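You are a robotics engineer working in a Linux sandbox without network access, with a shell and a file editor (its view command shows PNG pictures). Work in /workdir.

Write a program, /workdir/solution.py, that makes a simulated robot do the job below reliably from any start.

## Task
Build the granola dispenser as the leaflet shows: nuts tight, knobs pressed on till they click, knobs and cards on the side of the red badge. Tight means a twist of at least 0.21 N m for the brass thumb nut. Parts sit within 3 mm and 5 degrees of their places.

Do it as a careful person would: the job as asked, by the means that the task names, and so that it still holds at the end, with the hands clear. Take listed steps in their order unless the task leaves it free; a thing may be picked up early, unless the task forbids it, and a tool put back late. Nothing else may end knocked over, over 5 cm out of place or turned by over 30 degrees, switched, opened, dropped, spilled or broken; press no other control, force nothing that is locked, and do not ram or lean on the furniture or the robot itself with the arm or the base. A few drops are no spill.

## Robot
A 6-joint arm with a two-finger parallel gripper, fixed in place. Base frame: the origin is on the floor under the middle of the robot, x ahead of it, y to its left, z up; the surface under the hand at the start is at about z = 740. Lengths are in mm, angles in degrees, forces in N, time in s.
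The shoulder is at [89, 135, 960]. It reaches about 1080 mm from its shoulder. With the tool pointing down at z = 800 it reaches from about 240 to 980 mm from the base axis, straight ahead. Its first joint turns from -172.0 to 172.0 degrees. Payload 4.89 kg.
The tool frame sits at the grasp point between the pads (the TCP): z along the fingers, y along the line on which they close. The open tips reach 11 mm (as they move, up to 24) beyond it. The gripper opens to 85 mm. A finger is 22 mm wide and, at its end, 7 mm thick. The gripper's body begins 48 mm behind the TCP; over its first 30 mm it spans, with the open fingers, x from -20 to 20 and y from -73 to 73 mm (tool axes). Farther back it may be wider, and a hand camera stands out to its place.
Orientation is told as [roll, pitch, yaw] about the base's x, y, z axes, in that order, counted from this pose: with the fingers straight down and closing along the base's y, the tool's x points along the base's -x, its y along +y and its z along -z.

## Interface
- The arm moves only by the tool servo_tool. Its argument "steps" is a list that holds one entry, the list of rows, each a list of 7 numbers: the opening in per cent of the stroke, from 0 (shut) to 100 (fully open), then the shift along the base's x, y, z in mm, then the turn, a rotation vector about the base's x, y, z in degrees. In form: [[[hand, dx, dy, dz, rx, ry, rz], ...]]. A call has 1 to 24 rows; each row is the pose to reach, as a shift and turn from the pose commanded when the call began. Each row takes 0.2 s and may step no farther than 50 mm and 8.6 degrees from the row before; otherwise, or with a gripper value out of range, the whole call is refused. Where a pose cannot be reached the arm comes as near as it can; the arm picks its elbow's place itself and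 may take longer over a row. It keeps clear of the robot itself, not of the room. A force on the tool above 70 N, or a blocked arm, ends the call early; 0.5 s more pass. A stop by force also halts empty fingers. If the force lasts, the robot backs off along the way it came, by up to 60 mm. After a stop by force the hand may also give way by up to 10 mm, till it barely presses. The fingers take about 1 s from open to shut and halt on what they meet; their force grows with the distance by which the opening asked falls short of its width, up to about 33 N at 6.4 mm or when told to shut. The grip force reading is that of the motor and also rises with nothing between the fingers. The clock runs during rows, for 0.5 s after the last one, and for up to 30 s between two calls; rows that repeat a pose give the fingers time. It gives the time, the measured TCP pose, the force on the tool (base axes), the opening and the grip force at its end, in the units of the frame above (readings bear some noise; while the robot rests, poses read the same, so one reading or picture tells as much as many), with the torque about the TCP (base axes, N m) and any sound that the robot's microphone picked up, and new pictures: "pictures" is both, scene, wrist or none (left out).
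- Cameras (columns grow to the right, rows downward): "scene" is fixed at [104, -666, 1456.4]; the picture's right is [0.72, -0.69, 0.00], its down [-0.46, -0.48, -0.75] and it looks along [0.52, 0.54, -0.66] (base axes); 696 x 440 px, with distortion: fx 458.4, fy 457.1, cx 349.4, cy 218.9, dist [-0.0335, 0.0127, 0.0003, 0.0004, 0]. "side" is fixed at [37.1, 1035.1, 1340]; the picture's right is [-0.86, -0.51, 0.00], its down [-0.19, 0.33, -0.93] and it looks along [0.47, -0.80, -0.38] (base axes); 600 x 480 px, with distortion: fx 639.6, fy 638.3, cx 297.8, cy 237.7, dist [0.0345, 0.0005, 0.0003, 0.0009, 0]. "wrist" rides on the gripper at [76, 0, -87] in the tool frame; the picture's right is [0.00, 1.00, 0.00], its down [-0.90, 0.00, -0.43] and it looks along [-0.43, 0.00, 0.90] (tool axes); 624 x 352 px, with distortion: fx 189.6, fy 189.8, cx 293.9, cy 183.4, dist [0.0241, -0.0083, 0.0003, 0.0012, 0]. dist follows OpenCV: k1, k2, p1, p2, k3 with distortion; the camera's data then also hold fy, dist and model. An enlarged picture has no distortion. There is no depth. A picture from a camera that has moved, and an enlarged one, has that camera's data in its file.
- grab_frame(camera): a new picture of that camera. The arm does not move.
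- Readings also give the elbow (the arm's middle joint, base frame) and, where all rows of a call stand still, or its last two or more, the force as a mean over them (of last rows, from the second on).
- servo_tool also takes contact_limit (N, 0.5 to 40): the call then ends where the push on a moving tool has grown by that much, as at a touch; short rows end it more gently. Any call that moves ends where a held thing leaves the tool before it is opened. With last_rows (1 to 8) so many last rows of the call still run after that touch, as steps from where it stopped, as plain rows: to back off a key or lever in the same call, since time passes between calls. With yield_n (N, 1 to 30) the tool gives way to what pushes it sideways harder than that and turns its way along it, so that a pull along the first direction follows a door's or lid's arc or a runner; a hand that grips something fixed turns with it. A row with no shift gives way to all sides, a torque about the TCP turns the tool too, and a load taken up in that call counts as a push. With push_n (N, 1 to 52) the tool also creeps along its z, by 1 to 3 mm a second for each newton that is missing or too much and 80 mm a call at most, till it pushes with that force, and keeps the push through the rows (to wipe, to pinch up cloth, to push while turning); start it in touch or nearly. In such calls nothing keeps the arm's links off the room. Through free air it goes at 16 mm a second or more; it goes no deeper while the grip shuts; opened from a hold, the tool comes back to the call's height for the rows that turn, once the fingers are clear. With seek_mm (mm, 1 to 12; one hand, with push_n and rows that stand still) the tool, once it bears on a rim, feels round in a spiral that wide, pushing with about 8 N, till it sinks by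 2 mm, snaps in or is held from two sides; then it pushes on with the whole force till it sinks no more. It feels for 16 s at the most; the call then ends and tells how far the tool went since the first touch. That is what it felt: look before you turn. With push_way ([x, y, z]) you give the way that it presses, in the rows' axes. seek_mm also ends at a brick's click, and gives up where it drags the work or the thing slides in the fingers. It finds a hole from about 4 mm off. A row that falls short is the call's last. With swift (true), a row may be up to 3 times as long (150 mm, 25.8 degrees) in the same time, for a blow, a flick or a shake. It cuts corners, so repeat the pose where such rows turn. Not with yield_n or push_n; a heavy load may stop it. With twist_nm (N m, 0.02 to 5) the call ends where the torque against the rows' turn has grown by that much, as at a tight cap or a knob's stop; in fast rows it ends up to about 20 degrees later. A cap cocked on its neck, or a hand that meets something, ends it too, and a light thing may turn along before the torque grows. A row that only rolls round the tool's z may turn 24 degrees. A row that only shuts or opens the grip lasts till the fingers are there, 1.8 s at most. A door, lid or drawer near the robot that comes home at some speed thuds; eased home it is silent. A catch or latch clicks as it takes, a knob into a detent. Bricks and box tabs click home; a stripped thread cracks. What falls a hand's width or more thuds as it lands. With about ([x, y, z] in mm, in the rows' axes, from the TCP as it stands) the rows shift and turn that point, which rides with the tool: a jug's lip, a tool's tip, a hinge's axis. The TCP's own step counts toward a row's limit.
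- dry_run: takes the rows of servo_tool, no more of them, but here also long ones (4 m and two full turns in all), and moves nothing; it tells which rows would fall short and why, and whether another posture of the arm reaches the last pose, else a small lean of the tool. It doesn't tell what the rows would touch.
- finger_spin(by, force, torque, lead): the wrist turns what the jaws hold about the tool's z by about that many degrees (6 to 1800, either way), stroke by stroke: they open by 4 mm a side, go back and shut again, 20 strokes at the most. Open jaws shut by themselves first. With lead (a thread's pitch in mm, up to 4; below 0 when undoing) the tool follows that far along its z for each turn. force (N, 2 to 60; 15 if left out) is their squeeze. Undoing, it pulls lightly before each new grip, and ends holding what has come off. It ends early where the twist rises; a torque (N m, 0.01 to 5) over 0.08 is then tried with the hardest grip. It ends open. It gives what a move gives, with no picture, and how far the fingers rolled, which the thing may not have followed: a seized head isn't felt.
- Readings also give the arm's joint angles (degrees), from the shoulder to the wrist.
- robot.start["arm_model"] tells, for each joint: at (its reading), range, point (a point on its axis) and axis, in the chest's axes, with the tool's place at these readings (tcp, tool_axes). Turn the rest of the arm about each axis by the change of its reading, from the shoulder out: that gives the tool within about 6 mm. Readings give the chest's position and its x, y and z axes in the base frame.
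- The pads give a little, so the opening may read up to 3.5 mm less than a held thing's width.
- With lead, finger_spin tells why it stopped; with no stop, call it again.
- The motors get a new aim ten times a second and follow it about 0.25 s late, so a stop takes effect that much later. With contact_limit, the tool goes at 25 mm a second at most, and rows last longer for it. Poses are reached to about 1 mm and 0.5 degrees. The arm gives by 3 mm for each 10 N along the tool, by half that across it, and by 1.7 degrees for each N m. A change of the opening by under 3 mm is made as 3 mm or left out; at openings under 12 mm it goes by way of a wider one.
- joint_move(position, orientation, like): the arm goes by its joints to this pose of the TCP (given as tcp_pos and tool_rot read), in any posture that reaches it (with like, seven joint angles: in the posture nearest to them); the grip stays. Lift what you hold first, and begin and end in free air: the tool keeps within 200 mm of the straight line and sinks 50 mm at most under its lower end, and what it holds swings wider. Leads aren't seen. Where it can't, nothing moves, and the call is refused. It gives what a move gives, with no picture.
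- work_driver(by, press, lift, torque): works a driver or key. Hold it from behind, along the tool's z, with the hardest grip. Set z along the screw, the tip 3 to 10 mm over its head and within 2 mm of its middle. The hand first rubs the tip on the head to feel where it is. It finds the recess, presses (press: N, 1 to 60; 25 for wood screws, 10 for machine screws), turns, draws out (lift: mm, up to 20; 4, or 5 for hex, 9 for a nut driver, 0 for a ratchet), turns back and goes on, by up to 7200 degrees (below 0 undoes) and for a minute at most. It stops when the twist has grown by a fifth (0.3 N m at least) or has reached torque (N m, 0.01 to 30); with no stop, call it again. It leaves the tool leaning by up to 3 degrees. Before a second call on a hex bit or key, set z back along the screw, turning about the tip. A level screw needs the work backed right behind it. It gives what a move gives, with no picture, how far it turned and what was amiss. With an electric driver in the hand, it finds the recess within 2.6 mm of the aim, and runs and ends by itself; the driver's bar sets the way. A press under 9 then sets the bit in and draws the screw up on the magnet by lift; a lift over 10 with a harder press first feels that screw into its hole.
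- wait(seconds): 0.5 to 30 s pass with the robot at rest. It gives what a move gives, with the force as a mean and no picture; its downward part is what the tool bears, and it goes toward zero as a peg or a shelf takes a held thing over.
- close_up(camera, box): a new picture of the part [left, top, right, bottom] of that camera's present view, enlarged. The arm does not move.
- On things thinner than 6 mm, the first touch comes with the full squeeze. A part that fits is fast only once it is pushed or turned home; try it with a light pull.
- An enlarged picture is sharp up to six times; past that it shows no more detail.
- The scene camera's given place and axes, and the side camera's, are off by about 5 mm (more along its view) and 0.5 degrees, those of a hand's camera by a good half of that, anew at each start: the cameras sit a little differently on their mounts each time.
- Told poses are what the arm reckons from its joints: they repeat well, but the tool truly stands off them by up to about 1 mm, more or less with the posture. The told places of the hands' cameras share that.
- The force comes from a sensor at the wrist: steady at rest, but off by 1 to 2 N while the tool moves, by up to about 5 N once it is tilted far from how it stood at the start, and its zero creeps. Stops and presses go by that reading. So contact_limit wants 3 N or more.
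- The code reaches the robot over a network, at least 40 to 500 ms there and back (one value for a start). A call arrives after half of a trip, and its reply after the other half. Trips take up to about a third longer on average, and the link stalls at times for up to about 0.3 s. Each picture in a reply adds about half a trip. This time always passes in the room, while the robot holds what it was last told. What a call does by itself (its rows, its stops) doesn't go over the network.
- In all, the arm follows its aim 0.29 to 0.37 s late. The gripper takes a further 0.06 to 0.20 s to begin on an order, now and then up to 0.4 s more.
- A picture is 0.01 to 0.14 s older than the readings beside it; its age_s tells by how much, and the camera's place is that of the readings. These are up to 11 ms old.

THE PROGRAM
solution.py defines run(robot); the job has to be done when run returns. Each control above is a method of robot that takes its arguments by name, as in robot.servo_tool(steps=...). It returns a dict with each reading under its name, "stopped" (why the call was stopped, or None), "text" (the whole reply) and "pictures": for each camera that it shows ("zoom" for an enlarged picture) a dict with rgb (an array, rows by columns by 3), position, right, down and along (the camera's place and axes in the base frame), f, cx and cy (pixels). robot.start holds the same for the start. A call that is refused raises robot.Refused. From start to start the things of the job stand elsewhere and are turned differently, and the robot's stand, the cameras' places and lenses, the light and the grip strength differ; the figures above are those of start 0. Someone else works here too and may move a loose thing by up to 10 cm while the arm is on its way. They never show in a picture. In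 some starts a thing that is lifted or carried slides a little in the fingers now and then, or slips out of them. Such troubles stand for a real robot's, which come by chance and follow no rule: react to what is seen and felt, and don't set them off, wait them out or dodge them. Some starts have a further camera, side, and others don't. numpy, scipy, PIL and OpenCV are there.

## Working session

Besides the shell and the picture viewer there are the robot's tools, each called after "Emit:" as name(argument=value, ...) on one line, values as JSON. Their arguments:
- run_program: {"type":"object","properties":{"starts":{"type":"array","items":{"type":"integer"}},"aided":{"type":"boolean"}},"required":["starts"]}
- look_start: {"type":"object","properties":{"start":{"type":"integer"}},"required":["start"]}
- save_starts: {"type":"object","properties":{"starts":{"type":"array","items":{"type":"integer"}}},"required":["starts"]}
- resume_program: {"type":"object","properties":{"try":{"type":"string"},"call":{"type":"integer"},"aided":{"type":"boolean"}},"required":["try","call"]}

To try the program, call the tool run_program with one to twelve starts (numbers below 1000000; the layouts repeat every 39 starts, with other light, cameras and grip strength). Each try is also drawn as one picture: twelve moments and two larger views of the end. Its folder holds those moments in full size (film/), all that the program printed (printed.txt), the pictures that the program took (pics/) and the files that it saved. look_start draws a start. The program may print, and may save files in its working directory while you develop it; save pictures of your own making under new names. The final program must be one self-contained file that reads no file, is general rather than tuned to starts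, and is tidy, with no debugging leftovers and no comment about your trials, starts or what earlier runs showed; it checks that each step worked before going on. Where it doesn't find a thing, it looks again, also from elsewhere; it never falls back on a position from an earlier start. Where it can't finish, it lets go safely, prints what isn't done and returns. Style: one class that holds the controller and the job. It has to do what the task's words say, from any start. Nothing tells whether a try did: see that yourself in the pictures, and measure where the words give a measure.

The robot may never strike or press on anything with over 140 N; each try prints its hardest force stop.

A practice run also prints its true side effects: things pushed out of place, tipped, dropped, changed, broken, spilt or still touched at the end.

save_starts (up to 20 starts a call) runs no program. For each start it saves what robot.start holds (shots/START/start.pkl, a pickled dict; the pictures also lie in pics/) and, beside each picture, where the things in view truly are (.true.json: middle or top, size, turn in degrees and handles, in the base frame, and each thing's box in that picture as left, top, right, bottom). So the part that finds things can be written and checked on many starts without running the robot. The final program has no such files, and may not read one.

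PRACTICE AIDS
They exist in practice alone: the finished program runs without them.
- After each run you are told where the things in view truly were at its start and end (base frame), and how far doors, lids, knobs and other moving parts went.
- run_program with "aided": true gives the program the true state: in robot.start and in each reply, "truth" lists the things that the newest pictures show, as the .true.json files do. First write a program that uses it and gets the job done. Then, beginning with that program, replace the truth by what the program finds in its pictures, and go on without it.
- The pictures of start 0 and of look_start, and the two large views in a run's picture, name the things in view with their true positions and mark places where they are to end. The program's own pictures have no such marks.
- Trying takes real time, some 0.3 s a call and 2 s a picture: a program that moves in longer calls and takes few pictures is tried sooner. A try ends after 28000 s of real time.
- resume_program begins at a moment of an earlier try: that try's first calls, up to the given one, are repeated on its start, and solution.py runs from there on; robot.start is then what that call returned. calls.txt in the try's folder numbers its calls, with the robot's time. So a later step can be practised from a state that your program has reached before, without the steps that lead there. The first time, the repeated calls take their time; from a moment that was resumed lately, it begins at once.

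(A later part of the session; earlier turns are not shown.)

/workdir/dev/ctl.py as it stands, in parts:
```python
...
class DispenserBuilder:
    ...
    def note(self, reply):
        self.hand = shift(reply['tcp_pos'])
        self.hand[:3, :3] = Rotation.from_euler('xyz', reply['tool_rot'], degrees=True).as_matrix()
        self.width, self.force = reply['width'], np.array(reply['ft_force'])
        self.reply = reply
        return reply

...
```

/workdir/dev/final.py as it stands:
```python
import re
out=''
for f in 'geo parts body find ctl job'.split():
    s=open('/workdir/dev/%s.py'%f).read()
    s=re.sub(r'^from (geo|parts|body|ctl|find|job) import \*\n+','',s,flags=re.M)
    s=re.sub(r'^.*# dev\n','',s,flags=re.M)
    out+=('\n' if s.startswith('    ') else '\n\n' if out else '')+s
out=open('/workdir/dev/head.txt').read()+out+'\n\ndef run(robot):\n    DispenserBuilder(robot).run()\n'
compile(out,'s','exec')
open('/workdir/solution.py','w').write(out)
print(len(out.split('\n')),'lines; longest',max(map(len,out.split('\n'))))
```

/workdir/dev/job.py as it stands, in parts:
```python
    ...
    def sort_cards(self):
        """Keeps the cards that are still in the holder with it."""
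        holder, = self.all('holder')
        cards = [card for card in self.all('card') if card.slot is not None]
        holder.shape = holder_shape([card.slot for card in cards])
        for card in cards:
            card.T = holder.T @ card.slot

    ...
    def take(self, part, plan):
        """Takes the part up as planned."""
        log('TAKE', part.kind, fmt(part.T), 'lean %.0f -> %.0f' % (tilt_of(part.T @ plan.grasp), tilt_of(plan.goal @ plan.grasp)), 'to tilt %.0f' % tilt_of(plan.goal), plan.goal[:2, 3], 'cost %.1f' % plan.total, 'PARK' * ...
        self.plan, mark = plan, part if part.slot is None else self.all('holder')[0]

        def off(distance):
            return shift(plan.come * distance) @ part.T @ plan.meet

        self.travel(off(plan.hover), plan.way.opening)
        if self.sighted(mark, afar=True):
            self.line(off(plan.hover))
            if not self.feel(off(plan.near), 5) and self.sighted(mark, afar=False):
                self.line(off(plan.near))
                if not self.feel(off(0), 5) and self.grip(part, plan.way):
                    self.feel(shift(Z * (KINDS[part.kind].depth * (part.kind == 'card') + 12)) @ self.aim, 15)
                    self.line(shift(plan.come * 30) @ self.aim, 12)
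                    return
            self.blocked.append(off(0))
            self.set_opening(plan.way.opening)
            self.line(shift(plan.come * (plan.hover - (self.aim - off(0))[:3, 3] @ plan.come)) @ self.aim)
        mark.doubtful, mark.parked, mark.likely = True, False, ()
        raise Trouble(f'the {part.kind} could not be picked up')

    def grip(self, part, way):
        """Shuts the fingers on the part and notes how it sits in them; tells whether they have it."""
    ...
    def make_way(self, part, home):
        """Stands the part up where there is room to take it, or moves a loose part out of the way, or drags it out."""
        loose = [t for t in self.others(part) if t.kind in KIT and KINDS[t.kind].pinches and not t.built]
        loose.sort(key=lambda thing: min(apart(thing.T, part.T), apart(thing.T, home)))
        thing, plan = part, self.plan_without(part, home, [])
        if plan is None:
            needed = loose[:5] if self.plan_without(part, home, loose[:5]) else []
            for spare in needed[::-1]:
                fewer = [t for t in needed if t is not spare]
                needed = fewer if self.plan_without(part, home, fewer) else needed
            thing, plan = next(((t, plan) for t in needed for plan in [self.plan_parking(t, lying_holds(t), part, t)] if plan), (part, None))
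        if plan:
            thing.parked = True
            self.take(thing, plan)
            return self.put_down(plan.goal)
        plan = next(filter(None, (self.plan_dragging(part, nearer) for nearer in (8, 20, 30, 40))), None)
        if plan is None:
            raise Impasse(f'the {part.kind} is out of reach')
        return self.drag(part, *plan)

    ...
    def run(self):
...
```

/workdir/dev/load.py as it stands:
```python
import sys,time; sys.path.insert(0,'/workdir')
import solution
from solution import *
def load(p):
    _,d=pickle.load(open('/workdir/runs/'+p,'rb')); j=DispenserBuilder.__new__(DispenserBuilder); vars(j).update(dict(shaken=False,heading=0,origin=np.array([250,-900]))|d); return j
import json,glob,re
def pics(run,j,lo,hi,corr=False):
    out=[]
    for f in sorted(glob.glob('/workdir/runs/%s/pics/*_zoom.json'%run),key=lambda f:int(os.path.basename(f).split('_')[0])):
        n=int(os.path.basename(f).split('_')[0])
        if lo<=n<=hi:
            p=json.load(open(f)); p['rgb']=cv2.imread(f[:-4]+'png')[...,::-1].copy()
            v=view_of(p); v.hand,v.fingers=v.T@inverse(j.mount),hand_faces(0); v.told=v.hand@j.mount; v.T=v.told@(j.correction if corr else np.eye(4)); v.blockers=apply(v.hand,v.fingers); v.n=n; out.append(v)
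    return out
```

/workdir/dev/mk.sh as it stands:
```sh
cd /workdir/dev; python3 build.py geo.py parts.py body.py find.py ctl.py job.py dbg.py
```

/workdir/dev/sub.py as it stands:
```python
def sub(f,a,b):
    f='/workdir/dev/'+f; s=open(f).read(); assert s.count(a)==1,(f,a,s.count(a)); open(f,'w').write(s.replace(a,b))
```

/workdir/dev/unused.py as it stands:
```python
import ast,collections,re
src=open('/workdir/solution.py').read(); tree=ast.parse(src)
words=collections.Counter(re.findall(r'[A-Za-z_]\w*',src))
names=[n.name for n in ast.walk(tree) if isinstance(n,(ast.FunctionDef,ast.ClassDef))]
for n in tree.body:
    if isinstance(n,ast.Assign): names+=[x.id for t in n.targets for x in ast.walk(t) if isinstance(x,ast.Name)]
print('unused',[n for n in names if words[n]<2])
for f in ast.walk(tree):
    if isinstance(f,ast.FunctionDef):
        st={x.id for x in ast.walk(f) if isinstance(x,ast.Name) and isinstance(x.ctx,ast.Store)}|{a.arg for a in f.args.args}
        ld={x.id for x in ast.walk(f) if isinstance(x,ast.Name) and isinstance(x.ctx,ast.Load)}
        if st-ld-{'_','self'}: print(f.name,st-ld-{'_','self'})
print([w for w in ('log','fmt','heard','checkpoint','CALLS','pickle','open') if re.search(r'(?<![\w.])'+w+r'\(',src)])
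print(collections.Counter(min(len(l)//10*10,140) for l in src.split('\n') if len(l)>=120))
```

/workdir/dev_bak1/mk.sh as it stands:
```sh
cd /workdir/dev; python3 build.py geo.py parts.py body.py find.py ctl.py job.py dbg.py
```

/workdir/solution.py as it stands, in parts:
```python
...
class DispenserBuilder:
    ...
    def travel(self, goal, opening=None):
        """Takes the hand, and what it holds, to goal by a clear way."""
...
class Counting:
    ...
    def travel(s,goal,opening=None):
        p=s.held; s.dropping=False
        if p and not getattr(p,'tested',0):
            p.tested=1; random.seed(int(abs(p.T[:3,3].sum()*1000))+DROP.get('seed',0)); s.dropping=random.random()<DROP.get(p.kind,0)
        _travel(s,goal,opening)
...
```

```bash
cd /workdir/dev; python3 - <<'E'
from load import *
for n,c in ((279,602),(277,303)):
    j,p,home=pickle.load(open('/tmp/s%d.pkl'%n,'rb')); j.shaken=True; j.sort_cards()
    pickle.dump((c,vars(j)),open('/workdir/runs/064_start%d/ck_x.pkl'%n,'wb'))
E
grep "^602 " /workdir/runs/064_start279/calls.txt; grep "^303 " /workdir/runs/064_start277/calls.txt
cat > EXP.py <<'E'
j.note(j.robot.start); j.aim=j.hand.copy(); j.prepare=lambda:0; j.run()
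E
echo 064_start279/ck_x.pkl > RESUME; sh mk.sh
```

```text
602 1532.5 s servo_tool
303 867.3 s servo_tool
```

Emit:
resume_program(try="064_start279", call=602)

```text
start 279: the program ran to its end; ended at 1908 s after 177 calls; force stops 0; side effects: none; picture: runs/066_start279/film.png
truly, at the start (base frame, mm): crumb catcher middle [562.0, -71.0, 748.0], turned -91.0 degrees; wooden bridge middle [658.0, -29.0, 745.0], turned -94.0 degrees; dispenser chute middle [916.0, -121.0, 758.0], turned -109.0 degrees; wheel housing middle [704.0, 170.0, 770.0], turned -69.0 degrees; hopper seal middle [587.0, 302.0, 747.0], turned -173.0 degrees; clear hopper middle [811.0, 188.0, 792.0], turned 86.0 degrees; hopper lid middle [836.0, 359.0, 754.0], turned 21.0 degrees; paddle wheel middle [597.0, 145.0, 759.0], turned -98.0 degrees; orange granola card middle [592.0, -426.0, 771.0], turned -54.0 degrees; dispenser chute middle [764.0, -254.0, 758.0], turned 13.0 degrees; wheel housing middle [589.0, -542.0, 770.0], turned 63.0 degrees; hopper seal middle [717.0, -514.0, 747.0], turned 69.0 degrees; clear hopper middle [886.0, -276.0, 792.0], turned -95.0 degrees; hopper lid middle [902.0, -481.0, 754.0], turned -56.0 degrees; paddle wheel middle [610.0, -232.0, 759.0], turned -102.0 degrees; teal muesli card middle [628.0, -400.0, 771.0], turned -54.0 degrees
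truly, at the end (base frame, mm): crumb catcher middle [795.0, -50.0, 759.0], turned -90.0 degrees; wooden bridge middle [795.0, -50.0, 843.0], turned -90.0 degrees; dispenser chute middle [796.0, 3.0, 844.0], turned -180.0 degrees; wheel housing middle [795.0, 3.0, 885.0], turned -90.0 degrees; hopper seal middle [795.0, 3.0, 917.0], turned -180.0 degrees; clear hopper middle [791.0, 2.0, 964.0], turned -89.0 degrees; hopper lid middle [795.0, 3.0, 1023.0], turned 0.0 degrees; paddle wheel middle [785.0, 3.0, 888.0], turned -89.0 degrees; orange granola card middle [746.0, 2.0, 1014.0], turned -89.0 degrees; dispenser chute middle [795.0, -102.0, 844.0], turned -91.0 degrees; wheel housing middle [795.0, -102.0, 885.0], turned -91.0 degrees; hopper seal middle [794.0, -103.0, 917.0], turned 89.0 degrees; clear hopper middle [791.0, -103.0, 964.0], turned -91.0 degrees; hopper lid middle [794.0, -103.0, 1023.0], turned -91.0 degrees; paddle wheel middle [785.0, -102.0, 888.0], turned -91.0 degrees; teal muesli card middle [745.0, -103.0, 1014.0], turned -91.0 degrees
While fitting the card: the card slipped out of the fingers.
The dispenser is built.
```

```bash
cd /workdir/dev; grep -v "in hand\|sighting\|stud\|nut\|holder\|hopper" /workdir/runs/066_start279/log.txt | cut -c1-170 | head -42; echo 064_start277/ck_x.pkl > RESUME
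```

```text
 602 checkpoint card -1
 607    stand moved [-0.65 -2.06  0.  ] r[ 0.  0. -0.]
 607 TAKE card [700.81 -59.81 743.22] r[52.5  62.42 80.39] lean 45 -> 59 to tilt 60 [638.42 248.32] cost 64.7 PARK width 52.4 t 1542.5
 610    measure card moved [ 0.5  -0.38  1.36] r[-0.    0.07  0.02] 0.88 #2
 613    measure card moved [-0.25  0.06 -0.24] r[ 0.   -0.06 -0.02] 0.86 #3
 617    grip 53.2 33.1 [-0.3  2.1  4.5]
 618    measure card moved [-0.02  0.27 -0.92] r[-0.06  1.4   0.41] 0.86 #4
 618    grasp off plan [ 1.46  0.02 -2.33] r[ 0.68  0.23 -0.9 ]
 622    stop stopped in row 17: the held thing left the tool; the commanded pose is now the measured one [ 1.4 -1.   0.1] heard: thud
 625 TROUBLE the card slipped out of the fingers
 625 look for card [ 689.7   108.25 1050.19] r[  43.67 -117.11  -44.36]
 645    confirm card 4 [ 653.45 -112.9   743.12] r[-71.65 -64.79  65.04] #6
 655 TAKE card [ 653.45 -112.9   743.12] r[-71.65 -64.79  65.04] lean 45 -> 45 to tilt 0 [744.6    2.01] cost 22.1  width 52.4 t 1658.4
 658    measure card moved [-0.27 -0.01 -1.26] r[ 0.   -0.09  0.  ] 0.79 #10
 661    measure card moved [ 0.   -0.   -0.42] r[-0.    0.08 -0.  ] 0.85 #11
 664    stop touch [1.  2.  0.7]
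 666    grip 52.9 33.1 [ 0.6  1.8 -0.1]
 667    measure card moved [-0.01 -0.   -0.55] r[ 0.   -0.06  0.  ] 0.84 #12
 667    grasp off plan [0.33 0.11 0.19] r[-0.06 -0.01 -0.07]
 677    stop touch [1.5 1.4 1.9]
 677    short [ 0.1   0.32 28.66] [0.2 0.3 1.1]
 680    stop touch [1.2 2.  1.6]
 680    short [ 0.63  0.81 28.66] [-0.4   0.11  1.2 ]
 683    stop touch [1.  1.8 1.6]
 683    short [ 0.31 -0.69  6.26] [-0.1 -0.3  1.8]
 687    top edge []
 688 checkpoint card 1
 695 TAKE card [ 626.61 -401.2   745.2 ] r[  0.     0.   -53.68] lean 0 -> 0 to tilt 0 [ 744.43 -102.39] cost 1.6  width 3 t 1742.9
 703    grip 2.8 27.7 [0.8 0.7 0.4]
 704    measure card moved [ 0.   -0.08  0.  ] r[0. 0. 0.] 0.78 #23
 704    grasp off plan [-0.13  0.01  0.  ] r[ 0.03  0.03 -0.03]
 713    short [-0.08  0.47  0.9 ] [ 0.11 -0.4   1.7 ]
 717    top edge [-1, 0, 1]
 718 checkpoint lid -1
 724 TAKE lid [834.6  358.05 740.2 ] r[ 0.    0.   20.77] lean 0 -> 0 to tilt 0 [793.96   2.41] cost 0.3  width 23.8 t 1800.2
 726    measure lid moved [ 0.3  -0.03  0.  ] r[ 0.    0.   -0.29] 0.9 #26
 729    measure lid moved [-0.13  0.04  0.  ] r[0.   0.   0.13] 0.82 #27
 732    grip 24.1 33.1 [1.4 0.6 0.6]
 733    measure lid moved [ 0.35 -0.37  0.  ] r[ 0.  0. -0.] 0.83 #28
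 733    grasp off plan [-0.08  0.14  0.45] r[0.   0.12 0.29]
 743    stop touch [1.2 0.6 0.7]
 743    short [ 0.6  -0.11  0.9 ] [-0.2  0.1  0.7]
```

Emit:
resume_program(try="064_start277", call=303)

```text
start 277: the program ran to its end; ended at 952 s after 29 calls; force stops 0; side effects: none; picture: runs/067_start277/film.png
truly, at the start (base frame, mm): crumb catcher middle [629.0, -185.0, 748.0], turned -91.0 degrees; wooden bridge middle [721.0, -155.0, 745.0], turned -91.0 degrees; dispenser chute middle [723.0, 23.0, 758.0], turned -103.0 degrees; wheel housing middle [614.0, 172.0, 770.0], turned 100.0 degrees; hopper seal middle [708.0, 258.0, 747.0], turned -150.0 degrees; clear hopper middle [886.0, 44.0, 792.0], turned -92.0 degrees; hopper lid middle [900.0, 203.0, 754.0], turned -103.0 degrees; paddle wheel middle [622.0, 46.0, 759.0], turned -80.0 degrees; orange granola card middle [632.0, -528.0, 771.0], turned -91.0 degrees; dispenser chute middle [640.0, -438.0, 758.0], turned -177.0 degrees; wheel housing middle [1002.0, -225.0, 770.0], turned 127.0 degrees; hopper seal middle [748.0, -695.0, 747.0], turned -85.0 degrees; clear hopper middle [866.0, -394.0, 792.0], turned -108.0 degrees; hopper lid middle [841.0, -571.0, 754.0], turned 88.0 degrees; paddle wheel middle [648.0, -344.0, 759.0], turned -103.0 degrees; teal muesli card middle [676.0, -529.0, 771.0], turned -91.0 degrees
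truly, at the end (base frame, mm): crumb catcher middle [846.0, -150.0, 759.0], turned -90.0 degrees; wooden bridge middle [846.0, -150.0, 843.0], turned -90.0 degrees; dispenser chute middle [845.0, -98.0, 844.0], turned 180.0 degrees; wheel housing middle [845.0, -98.0, 885.0], turned 90.0 degrees; hopper seal middle [708.0, 258.0, 747.0], turned -150.0 degrees; clear hopper middle [886.0, 44.0, 792.0], turned -92.0 degrees; hopper lid middle [900.0, 203.0, 754.0], turned -103.0 degrees; paddle wheel middle [622.0, 46.0, 759.0], turned -80.0 degrees; orange granola card middle [632.0, -528.0, 771.0], turned -91.0 degrees; dispenser chute middle [846.0, -202.0, 844.0], turned 180.0 degrees; wheel housing middle [1098.0, -306.0, 769.0], turned -31.0 degrees; hopper seal middle [748.0, -695.0, 747.0], turned -85.0 degrees; clear hopper middle [866.0, -394.0, 792.0], turned -108.0 degrees; hopper lid middle [841.0, -571.0, 754.0], turned 88.0 degrees; paddle wheel middle [648.0, -344.0, 759.0], turned -103.0 degrees; teal muesli card middle [676.0, -529.0, 771.0], turned -91.0 degrees
Stopped: the housing is out of reach.
Not done: right housing, left wheel, right wheel, left knob, right knob, left seal, right seal, left hopper, right hopper, left card, right card, left lid, right lid.
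```

```bash
cd /workdir/dev; grep -A3 "DRAG" /workdir/runs/067_start277/log.txt | cut -c1-170; grep -B2 -A1 "push_n" /workdir/runs/067_start277/trace.txt | cut -c1-230
```

```text
 307 DRAG housing [1057.94 -294.49  822.81] r[-66.6    3.73 160.79] [-60.   0.   0.]
 310    stop touch [ 1.4 -2.  -0.4]
 311    dragged [ 998.1 -294.2  807.2] r[-66.6    3.95 160.81] [ 1.6 -1.7 -1. ]
 312 look for housing [1011.6  -276.5   769.26] r[101.5  -41.04 101.71]
309 servo_tool {} 13x[  0.    39.55  -3.7  -43.06  27.2  -13.54 -34.19] -> [1058.2, -294.1, 862.5] [0.2, 45.0, 173.7] F[1.3, -2.0, -1.0] M[0.18, 0.06, 0.23] w0.0  []
310 servo_tool {'contact_limit': 3} 24x[  0.    -0.07  -0.1  -49.92   0.04  -0.     0.01] -> [1057.6, -294.0, 822.2] [0.1, 45.0, 173.7] F[1.4, -2.0, -0.4] M[0.18, 0.12, 0.23] w0.0 stopped in row 23: the force on the tool changed b
311 servo_tool {'push_n': np.float64(3.0), 'push_way': [0, 0, -1]} 24x[  0. -60.   0.   0.   0.   0.   0.] -> [998.1, -294.2, 807.2] [0.2, 45.0, 173.7] F[1.6, -1.7, -1.0] M[0.16, 0.1, 0.2] w0.0  []
312 servo_tool {'contact_limit': 12} 22x[ 0.  0.  0. 45. -0. -0.  0.] -> [998.1, -294.4, 852.2] [0.1, 45.0, 173.7] F[1.9, -2.1, -0.9] M[0.19, 0.14, 0.22] w0.0  []
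```

```bash
cd /workdir/dev; cat > /tmp/ed.py <<'E'
from sub import sub
sub('job.py',"(8, 20, 30, 40)","(8, 20, 30)")
sub('job.py',"""            self.blocked.append(off(0))
""","")
sub('job.py',"""        self.travel(off(plan.hover), plan.way.opening)
""","""        self.blocked.append(off(0))         # unless this hold works, another one is tried next
        self.travel(off(plan.hover), plan.way.opening)
""")
sub('job.py',"""self.grip(part, plan.way):
""","""self.grip(part, plan.way):
                    self.blocked.pop()
""")
E
PYTHONPATH=. python3 /tmp/ed.py; rm -f RESUME EXP.py; python3 final.py && python3 unused.py; cp /workdir/solution.py final_068.py; md5sum /workdir/solution.py
```

```text
2028 lines; longest 148
unused ['__init__']
[]
Counter({120: 62, 130: 33, 140: 6})
f070641f7e32125ac092e739b190f245  /workdir/solution.py
```

Emit:
run_program(starts=[323,286,287,288,289,290,291,292,293,294,295,296])

```text
start 323: the program ran to its end; ended at 1885 s after 764 calls; force stops 0; side effects: none; picture: runs/068_start323/film.png
truly, at the start (base frame, mm): crumb catcher middle [904.0, -37.0, 748.0], turned 89.0 degrees; wooden bridge middle [785.0, -58.0, 745.0], turned 86.0 degrees; dispenser chute middle [692.0, -268.0, 758.0], turned 15.0 degrees; wheel housing middle [782.0, -366.0, 770.0], turned -5.0 degrees; hopper seal middle [750.0, -465.0, 747.0], turned 132.0 degrees; clear hopper middle [593.0, -268.0, 792.0], turned 179.0 degrees; hopper lid middle [627.0, -411.0, 754.0], turned 88.0 degrees; paddle wheel middle [818.0, -248.0, 759.0], turned 85.0 degrees; orange granola card middle [874.0, 340.0, 771.0], turned 75.0 degrees; dispenser chute middle [643.0, 169.0, 758.0], turned 98.0 degrees; wheel housing middle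 [702.0, 275.0, 770.0], turned 90.0 degrees; hopper seal middle [693.0, 397.0, 747.0], turned 93.0 degrees; clear hopper middle [520.0, 188.0, 792.0], turned -34.0 degrees; hopper lid middle [577.0, 367.0, 754.0], turned -5.0 degrees; paddle wheel middle [814.0, 185.0, 759.0], turned 87.0 degrees; teal muesli card middle [832.0, 351.0, 771.0], turned 75.0 degrees
truly, at the end (base frame, mm): crumb catcher middle [656.0, -51.0, 759.0], turned 91.0 degrees; wooden bridge middle [655.0, -50.0, 843.0], turned 90.0 degrees; dispenser chute middle [656.0, -101.0, 844.0], turned -89.0 degrees; wheel housing middle [656.0, -102.0, 885.0], turned -90.0 degrees; hopper seal middle [655.0, -101.0, 917.0], turned -180.0 degrees; clear hopper middle [659.0, -100.0, 964.0], turned 90.0 degrees; hopper lid middle [655.0, -101.0, 1023.0], turned 91.0 degrees; paddle wheel middle [665.0, -102.0, 888.0], turned 90.0 degrees; orange granola card middle [705.0, -101.0, 1014.0], turned 90.0 degrees; dispenser chute middle [654.0, 2.0, 844.0], turned 0.0 degrees; wheel housing middle [655.0, 2.0, 885.0], turned 90.0 degrees; hopper seal middle [655.0, 2.0, 917.0], turned 90.0 degrees; clear hopper middle [660.0, 2.0, 964.0], turned 90.0 degrees; hopper lid middle [655.0, 2.0, 1023.0], turned 0.0 degrees; paddle wheel middle [666.0, 2.0, 888.0], turned 90.0 degrees; teal muesli card middle [704.0, 1.0, 1014.0], turned 90.0 degrees
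While fitting the seal: the arm was stopped: stopped in row 6: the held thing left the tool; the commanded pose is now the measured one.
While fitting the seal: the arm was stopped: stopped in row 7: the held thing left the tool; the commanded pose is now the measured one.
While fitting the lid: the lid slipped out of the fingers.
The dispenser is built.

start 286: the program ran to its end; ended at 1448 s after 612 calls; force stops 0; side effects: none; picture: runs/068_start286/film.png
truly, at the start (base frame, mm): crumb catcher middle [549.0, -14.0, 748.0], turned -90.0 degrees; wooden bridge middle [666.0, -23.0, 745.0], turned -87.0 degrees; dispenser chute middle [705.0, 194.0, 758.0], turned -95.0 degrees; wheel housing middle [849.0, 432.0, 770.0], turned 180.0 degrees; hopper seal middle [584.0, 370.0, 747.0], turned 147.0 degrees; clear hopper middle [819.0, 229.0, 792.0], turned -93.0 degrees; hopper lid middle [829.0, 340.0, 754.0], turned -88.0 degrees; paddle wheel middle [597.0, 211.0, 759.0], turned -116.0 degrees; orange granola card middle [564.0, -390.0, 771.0], turned -111.0 degrees; dispenser chute middle [715.0, -199.0, 758.0], turned -85.0 degrees; wheel housing middle [595.0, -284.0, 770.0], turned 175.0 degrees; hopper seal middle [784.0, -457.0, 747.0], turned 4.0 degrees; clear hopper middle [701.0, -299.0, 792.0], turned -90.0 degrees; hopper lid middle [919.0, -444.0, 754.0], turned -25.0 degrees; paddle wheel middle [613.0, -194.0, 759.0], turned -86.0 degrees; teal muesli card middle [606.0, -406.0, 771.0], turned -111.0 degrees
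truly, at the end (base frame, mm): crumb catcher middle [794.0, 0.0, 759.0], turned -91.0 degrees; wooden bridge middle [795.0, -1.0, 843.0], turned -90.0 degrees; dispenser chute middle [795.0, 51.0, 844.0], turned 179.0 degrees; wheel housing middle [796.0, 51.0, 885.0], turned 90.0 degrees; hopper seal middle [795.0, 51.0, 917.0], turned 89.0 degrees; clear hopper middle [791.0, 51.0, 964.0], turned -91.0 degrees; hopper lid middle [795.0, 51.0, 1023.0], turned -91.0 degrees; paddle wheel middle [784.0, 51.0, 888.0], turned -91.0 degrees; orange granola card middle [747.0, 50.0, 1014.0], turned -90.0 degrees; dispenser chute middle [795.0, -52.0, 844.0], turned -90.0 degrees; wheel housing middle [795.0, -53.0, 885.0], turned 90.0 degrees; hopper seal middle [795.0, -54.0, 917.0], turned 0.0 degrees; clear hopper middle [791.0, -54.0, 964.0], turned -91.0 degrees; hopper lid middle [794.0, -53.0, 1023.0], turned -1.0 degrees; paddle wheel middle [785.0, -53.0, 888.0], turned -90.0 degrees; teal muesli card middle [747.0, -55.0, 1014.0], turned -90.0 degrees
The dispenser is built.

start 287: the program ran to its end; ended at 2444 s after 1231 calls; force stops 0; side effects: none; picture: runs/068_start287/film.png
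truly, at the start (base frame, mm): crumb catcher middle [568.0, 21.0, 748.0], turned -90.0 degrees; wooden bridge middle [671.0, 41.0, 745.0], turned -85.0 degrees; dispenser chute middle [711.0, 250.0, 758.0], turned 84.0 degrees; wheel housing middle [665.0, 342.0, 770.0], turned -114.0 degrees; hopper seal middle [619.0, 455.0, 747.0], turned 52.0 degrees; clear hopper middle [828.0, 256.0, 792.0], turned -101.0 degrees; hopper lid middle [775.0, 403.0, 754.0], turned -4.0 degrees; paddle wheel middle [605.0, 258.0, 759.0], turned -94.0 degrees; orange granola card middle [581.0, -355.0, 771.0], turned -99.0 degrees; dispenser chute middle [737.0, -212.0, 758.0], turned -105.0 degrees; wheel housing middle [959.0, -68.0, 770.0], turned -168.0 degrees; hopper seal middle [710.0, -359.0, 747.0], turned -122.0 degrees; clear hopper middle [860.0, -215.0, 792.0], turned 22.0 degrees; hopper lid middle [833.0, -400.0, 754.0], turned -42.0 degrees; paddle wheel middle [594.0, -168.0, 759.0], turned -92.0 degrees; teal muesli card middle [625.0, -362.0, 771.0], turned -99.0 degrees
truly, at the end (base frame, mm): crumb catcher middle [794.0, 49.0, 759.0], turned -91.0 degrees; wooden bridge middle [795.0, 50.0, 843.0], turned -90.0 degrees; dispenser chute middle [794.0, 103.0, 844.0], turned 0.0 degrees; wheel housing middle [795.0, 103.0, 885.0], turned -90.0 degrees; hopper seal middle [794.0, 103.0, 917.0], turned 0.0 degrees; clear hopper middle [791.0, 103.0, 964.0], turned -91.0 degrees; hopper lid middle [795.0, 103.0, 1023.0], turned -1.0 degrees; paddle wheel middle [785.0, 104.0, 888.0], turned -91.0 degrees; orange granola card middle [668.0, 143.0, 741.0], turned 111.0 degrees; dispenser chute middle [794.0, -1.0, 844.0], turned 180.0 degrees; wheel housing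 middle [793.0, -2.0, 885.0], turned 90.0 degrees; hopper seal middle [793.0, -2.0, 917.0], turned -90.0 degrees; clear hopper middle [789.0, -2.0, 964.0], turned -90.0 degrees; hopper lid middle [792.0, -3.0, 1023.0], turned 0.0 degrees; paddle wheel middle [784.0, -1.0, 888.0], turned -90.0 degrees; teal muesli card middle [744.0, -3.0, 1014.0], turned -89.0 degrees
While fitting the catcher: the stand is not where it was.
While fitting the catcher: the stand is not where it was.
While fitting the housing: the housing does not go in.
While fitting the wheel: the wheel does not go in.
While fitting the hopper: the hopper does not go in.
While fitting the lid: the lid does not go in.
The dispenser is built.

start 288: the program ran to its end; ended at 2300 s after 937 calls; force stops 0; side effects: none; picture: runs/068_start288/film.png
truly, at the start (base frame, mm): crumb catcher middle [667.0, -94.0, 748.0], turned -86.0 degrees; wooden bridge middle [759.0, -47.0, 745.0], turned -89.0 degrees; dispenser chute middle [806.0, 140.0, 758.0], turned -90.0 degrees; wheel housing middle [796.0, 248.0, 770.0], turned -63.0 degrees; hopper seal middle [732.0, 345.0, 747.0], turned -64.0 degrees; clear hopper middle [915.0, 167.0, 792.0], turned -74.0 degrees; hopper lid middle [899.0, 296.0, 754.0], turned -88.0 degrees; paddle wheel middle [678.0, 182.0, 759.0], turned -59.0 degrees; orange granola card middle [664.0, -409.0, 771.0], turned -73.0 degrees; dispenser chute middle [810.0, -294.0, 758.0], turned 31.0 degrees; wheel housing middle [904.0, -300.0, 770.0], turned -66.0 degrees; hopper seal middle [795.0, -411.0, 747.0], turned -93.0 degrees; clear hopper middle [1034.0, -234.0, 792.0], turned 77.0 degrees; hopper lid middle [968.0, -465.0, 754.0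], turned 153.0 degrees; paddle wheel middle [678.0, -249.0, 759.0], turned -93.0 degrees; teal muesli card middle [707.0, -397.0, 771.0], turned -73.0 degrees
truly, at the end (base frame, mm): crumb catcher middle [896.0, -50.0, 759.0], turned -89.0 degrees; wooden bridge middle [895.0, -50.0, 843.0], turned -90.0 degrees; dispenser chute middle [895.0, 3.0, 844.0], turned -90.0 degrees; wheel housing middle [895.0, 2.0, 885.0], turned -91.0 degrees; hopper seal middle [895.0, 3.0, 917.0], turned -91.0 degrees; clear hopper middle [891.0, 3.0, 964.0], turned -92.0 degrees; hopper lid middle [894.0, 3.0, 1023.0], turned -92.0 degrees; paddle wheel middle [886.0, 2.0, 888.0], turned -91.0 degrees; orange granola card middle [847.0, 3.0, 1014.0], turned -92.0 degrees; dispenser chute middle [896.0, -102.0, 844.0], turned -90.0 degrees; wheel housing middle [895.0, -102.0, 885.0], turned -90.0 degrees; hopper seal middle [895.0, -102.0, 917.0], turned 0.0 degrees; clear hopper middle [890.0, -102.0, 964.0], turned -89.0 degrees; hopper lid middle [894.0, -102.0, 1023.0], turned -179.0 degrees; paddle wheel middle [885.0, -103.0, 888.0], turned -90.0 degrees; teal muesli card middle [845.0, -102.0, 1014.0], turned 91.0 degrees
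While fitting the chute: the chute slipped out of the fingers.
While fitting the chute: the chute could not be picked up.
While fitting the seal: the seal slipped in the fingers.
While fitting the card: the card slipped out of the fingers.
While fitting the card: the card slipped out of the fingers.
The dispenser is built.

start 289: the program ran to its end; ended at 1662 s after 673 calls; force stops 0; side effects: none; picture: runs/068_start289/film.png
truly, at the start (base frame, mm): crumb catcher middle [661.0, -71.0, 748.0], turned -86.0 degrees; wooden bridge middle [778.0, -31.0, 745.0], turned -91.0 degrees; dispenser chute middle [807.0, 157.0, 758.0], turned 168.0 degrees; wheel housing middle [696.0, 226.0, 770.0], turned -37.0 degrees; hopper seal middle [790.0, 350.0, 747.0], turned -97.0 degrees; clear hopper middle [956.0, 158.0, 792.0], turned -82.0 degrees; hopper lid middle [929.0, 310.0, 754.0], turned -7.0 degrees; paddle wheel middle [679.0, 123.0, 759.0], turned -91.0 degrees; orange granola card middle [663.0, -458.0, 771.0], turned -91.0 degrees; dispenser chute middle [772.0, -236.0, 758.0], turned -80.0 degrees; wheel housing middle [810.0, -424.0, 770.0], turned 169.0 degrees; hopper seal middle [876.0, -580.0, 747.0], turned -173.0 degrees; clear hopper middle [903.0, -297.0, 792.0], turned -178.0 degrees; hopper lid middle [1031.0, -414.0, 754.0], turned 145.0 degrees; paddle wheel middle [677.0, -268.0, 759.0], turned -90.0 degrees; teal muesli card middle [707.0, -459.0, 771.0], turned -91.0 degrees
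truly, at the end (base frame, mm): crumb catcher middle [895.0, -49.0, 759.0], turned -90.0 degrees; wooden bridge middle [896.0, -50.0, 843.0], turned -90.0 degrees; dispenser chute middle [896.0, 2.0, 844.0], turned 90.0 degrees; wheel housing middle [896.0, 2.0, 885.0], turned -91.0 degrees; hopper seal middle [895.0, 2.0, 917.0], turned -91.0 degrees; clear hopper middle [892.0, 2.0, 964.0], turned -91.0 degrees; hopper lid middle [895.0, 2.0, 1023.0], turned -1.0 degrees; paddle wheel middle [886.0, 2.0, 888.0], turned -91.0 degrees; orange granola card middle [847.0, 3.0, 1014.0], turned -91.0 degrees; dispenser chute middle [896.0, -102.0, 844.0], turned -180.0 degrees; wheel housing middle [895.0, -102.0, 885.0], turned 91.0 degrees; hopper seal middle [895.0, -102.0, 917.0], turned -89.0 degrees; clear hopper middle [891.0, -102.0, 964.0], turned -89.0 degrees; hopper lid middle [896.0, -102.0, 1023.0], turned -179.0 degrees; paddle wheel middle [884.0, -102.0, 888.0], turned -89.0 degrees; teal muesli card middle [846.0, -104.0, 1014.0], turned -89.0 degrees
The dispenser is built.

start 290: the program ran to its end; ended at 1518 s after 640 calls; force stops 0; side effects: none; picture: runs/068_start290/film.png
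truly, at the start (base frame, mm): crumb catcher middle [839.0, -73.0, 748.0], turned 95.0 degrees; wooden bridge middle [730.0, -109.0, 745.0], turned 89.0 degrees; dispenser chute middle [570.0, -427.0, 758.0], turned -78.0 degrees; wheel housing middle [723.0, -366.0, 770.0], turned -94.0 degrees; hopper seal middle [478.0, -535.0, 747.0], turned -94.0 degrees; clear hopper middle [547.0, -311.0, 792.0], turned 70.0 degrees; hopper lid middle [701.0, -464.0, 754.0], turned -172.0 degrees; paddle wheel middle [832.0, -292.0, 759.0], turned 76.0 degrees; orange granola card middle [838.0, 302.0, 771.0], turned 76.0 degrees; dispenser chute middle [711.0, 89.0, 758.0], turned 84.0 degrees; wheel housing middle [651.0, 212.0, 770.0], turned -41.0 degrees; hopper seal middle [712.0, 388.0, 747.0], turned -74.0 degrees; clear hopper middle [527.0, 114.0, 792.0], turned 96.0 degrees; hopper lid middle [458.0, 258.0, 754.0], turned -78.0 degrees; paddle wheel middle [811.0, 104.0, 759.0], turned 91.0 degrees; teal muesli card middle [795.0, 313.0, 771.0], turned 76.0 degrees
truly, at the end (base frame, mm): crumb catcher middle [606.0, -100.0, 759.0], turned 90.0 degrees; wooden bridge middle [605.0, -99.0, 843.0], turned 90.0 degrees; dispenser chute middle [605.0, -151.0, 844.0], turned -90.0 degrees; wheel housing middle [604.0, -151.0, 885.0], turned -90.0 degrees; hopper seal middle [604.0, -151.0, 917.0], turned -90.0 degrees; clear hopper middle [609.0, -151.0, 964.0], turned 90.0 degrees; hopper lid middle [605.0, -151.0, 1023.0], turned 180.0 degrees; paddle wheel middle [616.0, -151.0, 888.0], turned 90.0 degrees; orange granola card middle [653.0, -152.0, 1014.0], turned 90.0 degrees; dispenser chute middle [604.0, -47.0, 844.0], turned 0.0 degrees; wheel housing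 middle [604.0, -47.0, 885.0], turned -90.0 degrees; hopper seal middle [604.0, -47.0, 917.0], turned -90.0 degrees; clear hopper middle [608.0, -47.0, 964.0], turned 91.0 degrees; hopper lid middle [604.0, -47.0, 1023.0], turned -90.0 degrees; paddle wheel middle [615.0, -46.0, 888.0], turned 90.0 degrees; teal muesli card middle [653.0, -47.0, 1014.0], turned 90.0 degrees
The dispenser is built.

start 291: the program ran to its end; ended at 1645 s after 681 calls; force stops 0; side effects: none; picture: runs/068_start291/film.png
truly, at the start (base frame, mm): crumb catcher middle [558.0, -44.0, 748.0], turned -96.0 degrees; wooden bridge middle [675.0, -22.0, 745.0], turned -88.0 degrees; dispenser chute middle [789.0, 426.0, 758.0], turned -169.0 degrees; wheel housing middle [687.0, 307.0, 770.0], turned -101.0 degrees; hopper seal middle [603.0, 443.0, 747.0], turned 48.0 degrees; clear hopper middle [800.0, 211.0, 792.0], turned -96.0 degrees; hopper lid middle [809.0, 330.0, 754.0], turned -91.0 degrees; paddle wheel middle [672.0, 175.0, 759.0], turned -90.0 degrees; orange granola card middle [565.0, -429.0, 771.0], turned -93.0 degrees; dispenser chute middle [708.0, -200.0, 758.0], turned -90.0 degrees; wheel housing middle [674.0, -275.0, 770.0], turned -1.0 degrees; hopper seal middle [681.0, -505.0, 747.0], turned -80.0 degrees; clear hopper middle [824.0, -262.0, 792.0], turned 148.0 degrees; hopper lid middle [803.0, -412.0, 754.0], turned 17.0 degrees; paddle wheel middle [615.0, -197.0, 759.0], turned -83.0 degrees; teal muesli card middle [609.0, -431.0, 771.0], turned -93.0 degrees
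truly, at the end (base frame, mm): crumb catcher middle [795.0, -1.0, 759.0], turned -90.0 degrees; wooden bridge middle [795.0, 0.0, 843.0], turned -90.0 degrees; dispenser chute middle [795.0, 52.0, 844.0], turned 90.0 degrees; wheel housing middle [796.0, 53.0, 885.0], turned -89.0 degrees; hopper seal middle [795.0, 52.0, 917.0], turned 0.0 degrees; clear hopper middle [792.0, 53.0, 964.0], turned -89.0 degrees; hopper lid middle [795.0, 52.0, 1023.0], turned -89.0 degrees; paddle wheel middle [784.0, 53.0, 888.0], turned -90.0 degrees; orange granola card middle [747.0, 53.0, 1014.0], turned -90.0 degrees; dispenser chute middle [796.0, -52.0, 844.0], turned -90.0 degrees; wheel housing middle [796.0, -52.0, 885.0], turned -90.0 degrees; hopper seal middle [796.0, -53.0, 917.0], turned -90.0 degrees; clear hopper middle [792.0, -53.0, 964.0], turned -90.0 degrees; hopper lid middle [796.0, -53.0, 1023.0], turned 0.0 degrees; paddle wheel middle [785.0, -53.0, 888.0], turned -90.0 degrees; teal muesli card middle [748.0, -53.0, 1014.0], turned -90.0 degrees
While fitting the housing: the housing could not be picked up.
The dispenser is built.

start 292: the program ran to its end; ended at 1726 s after 683 calls; force stops 0; side effects: none; picture: runs/068_start292/film.png
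truly, at the start (base frame, mm): crumb catcher middle [898.0, -101.0, 748.0], turned 93.0 degrees; wooden bridge middle [769.0, -148.0, 745.0], turned 90.0 degrees; dispenser chute middle [761.0, -441.0, 758.0], turned -158.0 degrees; wheel housing middle [784.0, -589.0, 770.0], turned 166.0 degrees; hopper seal middle [634.0, -595.0, 747.0], turned -16.0 degrees; clear hopper middle [626.0, -382.0, 792.0], turned 92.0 degrees; hopper lid middle [628.0, -493.0, 754.0], turned 89.0 degrees; paddle wheel middle [876.0, -286.0, 759.0], turned 112.0 degrees; orange granola card middle [905.0, 270.0, 771.0], turned 85.0 degrees; dispenser chute middle [691.0, 36.0, 758.0], turned 96.0 degrees; wheel housing middle [822.0, 114.0, 770.0], turned 104.0 degrees; hopper seal middle [654.0, 307.0, 747.0], turned -40.0 degrees; clear hopper middle [518.0, 81.0, 792.0], turned -81.0 degrees; hopper lid middle [678.0, 169.0, 754.0], turned -105.0 degrees; paddle wheel middle [851.0, 40.0, 759.0], turned 90.0 degrees; teal muesli card middle [861.0, 274.0, 771.0], turned 85.0 degrees
truly, at the end (base frame, mm): crumb catcher middle [656.0, -151.0, 759.0], turned 90.0 degrees; wooden bridge middle [655.0, -150.0, 843.0], turned 90.0 degrees; dispenser chute middle [655.0, -201.0, 844.0], turned -180.0 degrees; wheel housing middle [655.0, -201.0, 885.0], turned 90.0 degrees; hopper seal middle [655.0, -202.0, 917.0], turned 90.0 degrees; clear hopper middle [659.0, -202.0, 964.0], turned 90.0 degrees; hopper lid middle [655.0, -202.0, 1023.0], turned 90.0 degrees; paddle wheel middle [665.0, -201.0, 888.0], turned 90.0 degrees; orange granola card middle [703.0, -202.0, 1014.0], turned 90.0 degrees; dispenser chute middle [655.0, -98.0, 844.0], turned -90.0 degrees; wheel housing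 middle [655.0, -98.0, 885.0], turned 90.0 degrees; hopper seal middle [655.0, -97.0, 917.0], turned -90.0 degrees; clear hopper middle [659.0, -98.0, 964.0], turned 90.0 degrees; hopper lid middle [655.0, -97.0, 1023.0], turned -90.0 degrees; paddle wheel middle [666.0, -98.0, 888.0], turned 90.0 degrees; teal muesli card middle [703.0, -98.0, 1014.0], turned 90.0 degrees
While fitting the knob: the knob could not be picked up.
The dispenser is built.

start 293: the program ran to its end; ended at 1602 s after 667 calls; force stops 0; side effects: none; picture: runs/068_start293/film.png
truly, at the start (base frame, mm): crumb catcher middle [449.0, -190.0, 748.0], turned -138.0 degrees; wooden bridge middle [527.0, -267.0, 745.0], turned 40.0 degrees; dispenser chute middle [768.0, -2.0, 758.0], turned -38.0 degrees; wheel housing middle [851.0, -95.0, 770.0], turned -127.0 degrees; hopper seal middle [909.0, -43.0, 747.0], turned -135.0 degrees; clear hopper middle [796.0, -225.0, 792.0], turned -151.0 degrees; hopper lid middle [947.0, -138.0, 754.0], turned 139.0 degrees; paddle wheel middle [686.0, -147.0, 759.0], turned -147.0 degrees; orange granola card middle [200.0, -462.0, 771.0], turned -135.0 degrees; dispenser chute middle [256.0, -584.0, 758.0], turned 95.0 degrees; wheel housing middle [409.0, -511.0, 770.0], turned 86.0 degrees; hopper seal middle [162.0, -627.0, 747.0], turned -67.0 degrees; clear hopper middle [700.0, -627.0, 792.0], turned -46.0 degrees; hopper lid middle [378.0, -650.0, 754.0], turned 179.0 degrees; paddle wheel middle [325.0, -344.0, 759.0], turned -141.0 degrees; teal muesli card middle [231.0, -493.0, 771.0], turned -135.0 degrees
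truly, at the end (base frame, mm): crumb catcher middle [634.0, -348.0, 759.0], turned -134.0 degrees; wooden bridge middle [633.0, -349.0, 843.0], turned 45.0 degrees; dispenser chute middle [671.0, -313.0, 844.0], turned 45.0 degrees; wheel housing middle [671.0, -313.0, 885.0], turned -135.0 degrees; hopper seal middle [671.0, -312.0, 917.0], turned 135.0 degrees; clear hopper middle [668.0, -309.0, 964.0], turned -135.0 degrees; hopper lid middle [672.0, -312.0, 1023.0], turned 135.0 degrees; paddle wheel middle [663.0, -305.0, 888.0], turned -136.0 degrees; orange granola card middle [638.0, -277.0, 1014.0], turned -136.0 degrees; dispenser chute middle [597.0, -387.0, 844.0], turned 45.0 degrees; wheel housing middle [597.0, -387.0, 885.0], turned 45.0 degrees; hopper seal middle [596.0, -387.0, 917.0], turned 45.0 degrees; clear hopper middle [594.0, -384.0, 964.0], turned -135.0 degrees; hopper lid middle [597.0, -386.0, 1023.0], turned -135.0 degrees; paddle wheel middle [589.0, -380.0, 888.0], turned -135.0 degrees; teal muesli card middle [563.0, -351.0, 1014.0], turned -136.0 degrees
The dispenser is built.

start 294: the program ran to its end; ended at 2621 s after 936 calls; force stops 0; side effects: gd tray on the floor; picture: runs/068_start294/film.png
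truly, at the start (base frame, mm): crumb catcher middle [454.0, -260.0, 748.0], turned 30.0 degrees; wooden bridge middle [545.0, -334.0, 745.0], turned -138.0 degrees; dispenser chute middle [738.0, -200.0, 758.0], turned -140.0 degrees; wheel housing middle [798.0, -118.0, 770.0], turned -19.0 degrees; hopper seal middle [911.0, -69.0, 747.0], turned 81.0 degrees; clear hopper middle [806.0, -293.0, 792.0], turned -118.0 degrees; hopper lid middle [903.0, -210.0, 754.0], turned -140.0 degrees; paddle wheel middle [636.0, -161.0, 759.0], turned -134.0 degrees; orange granola card middle [175.0, -569.0, 771.0], turned -141.0 degrees; dispenser chute middle [331.0, -556.0, 758.0], turned 81.0 degrees; wheel housing middle [258.0, -731.0, 770.0], turned 82.0 degrees; hopper seal middle [478.0, -583.0, 747.0], turned -101.0 degrees; clear hopper middle [641.0, -637.0, 792.0], turned -41.0 degrees; hopper lid middle [395.0, -803.0, 754.0], turned -122.0 degrees; paddle wheel middle [373.0, -441.0, 759.0], turned -115.0 degrees; teal muesli card middle [203.0, -603.0, 771.0], turned -141.0 degrees
truly, at the end (base frame, mm): crumb catcher middle [-528.0, 120.0, 8.0], turned 4.0 degrees; wooden bridge middle [545.0, -334.0, 745.0], turned -138.0 degrees; dispenser chute middle [738.0, -200.0, 758.0], turned -140.0 degrees; wheel housing middle [798.0, -118.0, 770.0], turned -19.0 degrees; hopper seal middle [911.0, -69.0, 747.0], turned 81.0 degrees; clear hopper middle [806.0, -293.0, 792.0], turned -118.0 degrees; hopper lid middle [903.0, -210.0, 754.0], turned -140.0 degrees; paddle wheel middle [636.0, -161.0, 759.0], turned -134.0 degrees; orange granola card middle [177.0, -570.0, 771.0], turned -140.0 degrees; dispenser chute middle [331.0, -556.0, 758.0], turned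 81.0 degrees; wheel housing middle [258.0, -731.0, 770.0], turned 82.0 degrees; hopper seal middle [478.0, -583.0, 747.0], turned -101.0 degrees; clear hopper middle [641.0, -637.0, 792.0], turned -41.0 degrees; hopper lid middle [395.0, -803.0, 754.0], turned -122.0 degrees; paddle wheel middle [373.0, -441.0, 759.0], turned -115.0 degrees; teal muesli card middle [204.0, -603.0, 771.0], turned -140.0 degrees
While fitting the catcher: the catcher does not go in.
While fitting the catcher: the catcher could not be picked up.
While fitting the catcher: the catcher slipped out of the fingers.
Stopped: the catcher is not to be found.
Not done: catcher, bridge, left nut, right nut, left chute, right chute, left housing, right housing, left wheel, right wheel, left knob, right knob, left seal, right seal, left hopper, right hopper, left card, right card, left lid, right lid.

start 295: the program ran to its end; ended at 1582 s after 646 calls; force stops 0; side effects: none; picture: runs/068_start295/film.png
truly, at the start (base frame, mm): crumb catcher middle [580.0, -94.0, 748.0], turned -91.0 degrees; wooden bridge middle [675.0, -78.0, 745.0], turned -94.0 degrees; dispenser chute middle [567.0, 303.0, 758.0], turned -54.0 degrees; wheel housing middle [652.0, 211.0, 770.0], turned -76.0 degrees; hopper seal middle [678.0, 313.0, 747.0], turned -106.0 degrees; clear hopper middle [820.0, 108.0, 792.0], turned -101.0 degrees; hopper lid middle [855.0, 248.0, 754.0], turned 33.0 degrees; paddle wheel middle [565.0, 64.0, 759.0], turned -84.0 degrees; orange granola card middle [583.0, -369.0, 771.0], turned -113.0 degrees; dispenser chute middle [762.0, -281.0, 758.0], turned -94.0 degrees; wheel housing middle [767.0, -402.0, 770.0], turned -166.0 degrees;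 hopper seal middle [848.0, -569.0, 747.0], turned 163.0 degrees; clear hopper middle [992.0, -275.0, 792.0], turned -135.0 degrees; hopper lid middle [886.0, -428.0, 754.0], turned 61.0 degrees; paddle wheel middle [593.0, -276.0, 759.0], turned -84.0 degrees; teal muesli card middle [624.0, -386.0, 771.0], turned -113.0 degrees
truly, at the end (base frame, mm): crumb catcher middle [794.0, -99.0, 759.0], turned -90.0 degrees; wooden bridge middle [795.0, -100.0, 843.0], turned -90.0 degrees; dispenser chute middle [795.0, -48.0, 844.0], turned 180.0 degrees; wheel housing middle [795.0, -48.0, 885.0], turned -90.0 degrees; hopper seal middle [795.0, -48.0, 917.0], turned -180.0 degrees; clear hopper middle [791.0, -48.0, 964.0], turned -89.0 degrees; hopper lid middle [795.0, -48.0, 1023.0], turned 1.0 degrees; paddle wheel middle [785.0, -49.0, 888.0], turned -90.0 degrees; orange granola card middle [746.0, -49.0, 1014.0], turned -89.0 degrees; dispenser chute middle [795.0, -152.0, 844.0], turned -90.0 degrees; wheel housing middle [795.0, -152.0, 885.0], turned -90.0 degrees; hopper seal middle [796.0, -152.0, 917.0], turned -90.0 degrees; clear hopper middle [791.0, -153.0, 964.0], turned -90.0 degrees; hopper lid middle [794.0, -153.0, 1023.0], turned 90.0 degrees; paddle wheel middle [785.0, -152.0, 888.0], turned -90.0 degrees; teal muesli card middle [747.0, -152.0, 1014.0], turned -90.0 degrees
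While fitting the seal: the seal could not be picked up.
The dispenser is built.

start 296: the program ran to its end; ended at 1991 s after 850 calls; force stops 0; side effects: none; picture: runs/068_start296/film.png
truly, at the start (base frame, mm): crumb catcher middle [708.0, -23.0, 748.0], turned -88.0 degrees; wooden bridge middle [810.0, -15.0, 745.0], turned -93.0 degrees; dispenser chute middle [947.0, 447.0, 758.0], turned -65.0 degrees; wheel housing middle [869.0, 191.0, 770.0], turned -60.0 degrees; hopper seal middle [773.0, 384.0, 747.0], turned 100.0 degrees; clear hopper middle [997.0, 210.0, 792.0], turned 21.0 degrees; hopper lid middle [1015.0, 344.0, 754.0], turned -88.0 degrees; paddle wheel middle [729.0, 191.0, 759.0], turned -94.0 degrees; orange granola card middle [727.0, -334.0, 771.0], turned -84.0 degrees; dispenser chute middle [1076.0, -295.0, 758.0], turned -94.0 degrees; wheel housing middle [682.0, -460.0, 770.0], turned 91.0 degrees; hopper seal middle [861.0, -444.0, 747.0], turned 29.0 degrees; clear hopper middle [893.0, -234.0, 792.0], turned -110.0 degrees; hopper lid middle [1039.0, -413.0, 754.0], turned 122.0 degrees; paddle wheel middle [734.0, -232.0, 759.0], turned -81.0 degrees; teal muesli card middle [771.0, -330.0, 771.0], turned -84.0 degrees
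truly, at the end (base frame, mm): crumb catcher middle [945.0, -1.0, 759.0], turned -90.0 degrees; wooden bridge middle [946.0, 1.0, 843.0], turned -90.0 degrees; dispenser chute middle [946.0, 52.0, 844.0], turned 0.0 degrees; wheel housing middle [946.0, 52.0, 885.0], turned -90.0 degrees; hopper seal middle [945.0, 52.0, 917.0], turned 90.0 degrees; clear hopper middle [942.0, -51.0, 964.0], turned -91.0 degrees; hopper lid middle [945.0, 52.0, 1023.0], turned -91.0 degrees; paddle wheel middle [936.0, 52.0, 888.0], turned -90.0 degrees; orange granola card middle [897.0, 53.0, 1014.0], turned -91.0 degrees; dispenser chute middle [946.0, -51.0, 844.0], turned -90.0 degrees; wheel housing middle [946.0, -52.0, 885.0], turned 89.0 degrees; hopper seal middle [946.0, -52.0, 917.0], turned 89.0 degrees; clear hopper middle [942.0, 52.0, 964.0], turned -91.0 degrees; hopper lid middle [946.0, -52.0, 1023.0], turned 89.0 degrees; paddle wheel middle [937.0, -52.0, 888.0], turned -91.0 degrees; teal muesli card middle [897.0, -51.0, 1014.0], turned -91.0 degrees
While fitting the catcher: the catcher slipped out of the fingers.
While fitting the catcher: the catcher is not seen in its place.
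While fitting the catcher: the catcher could not be picked up.
The dispenser is built.
```

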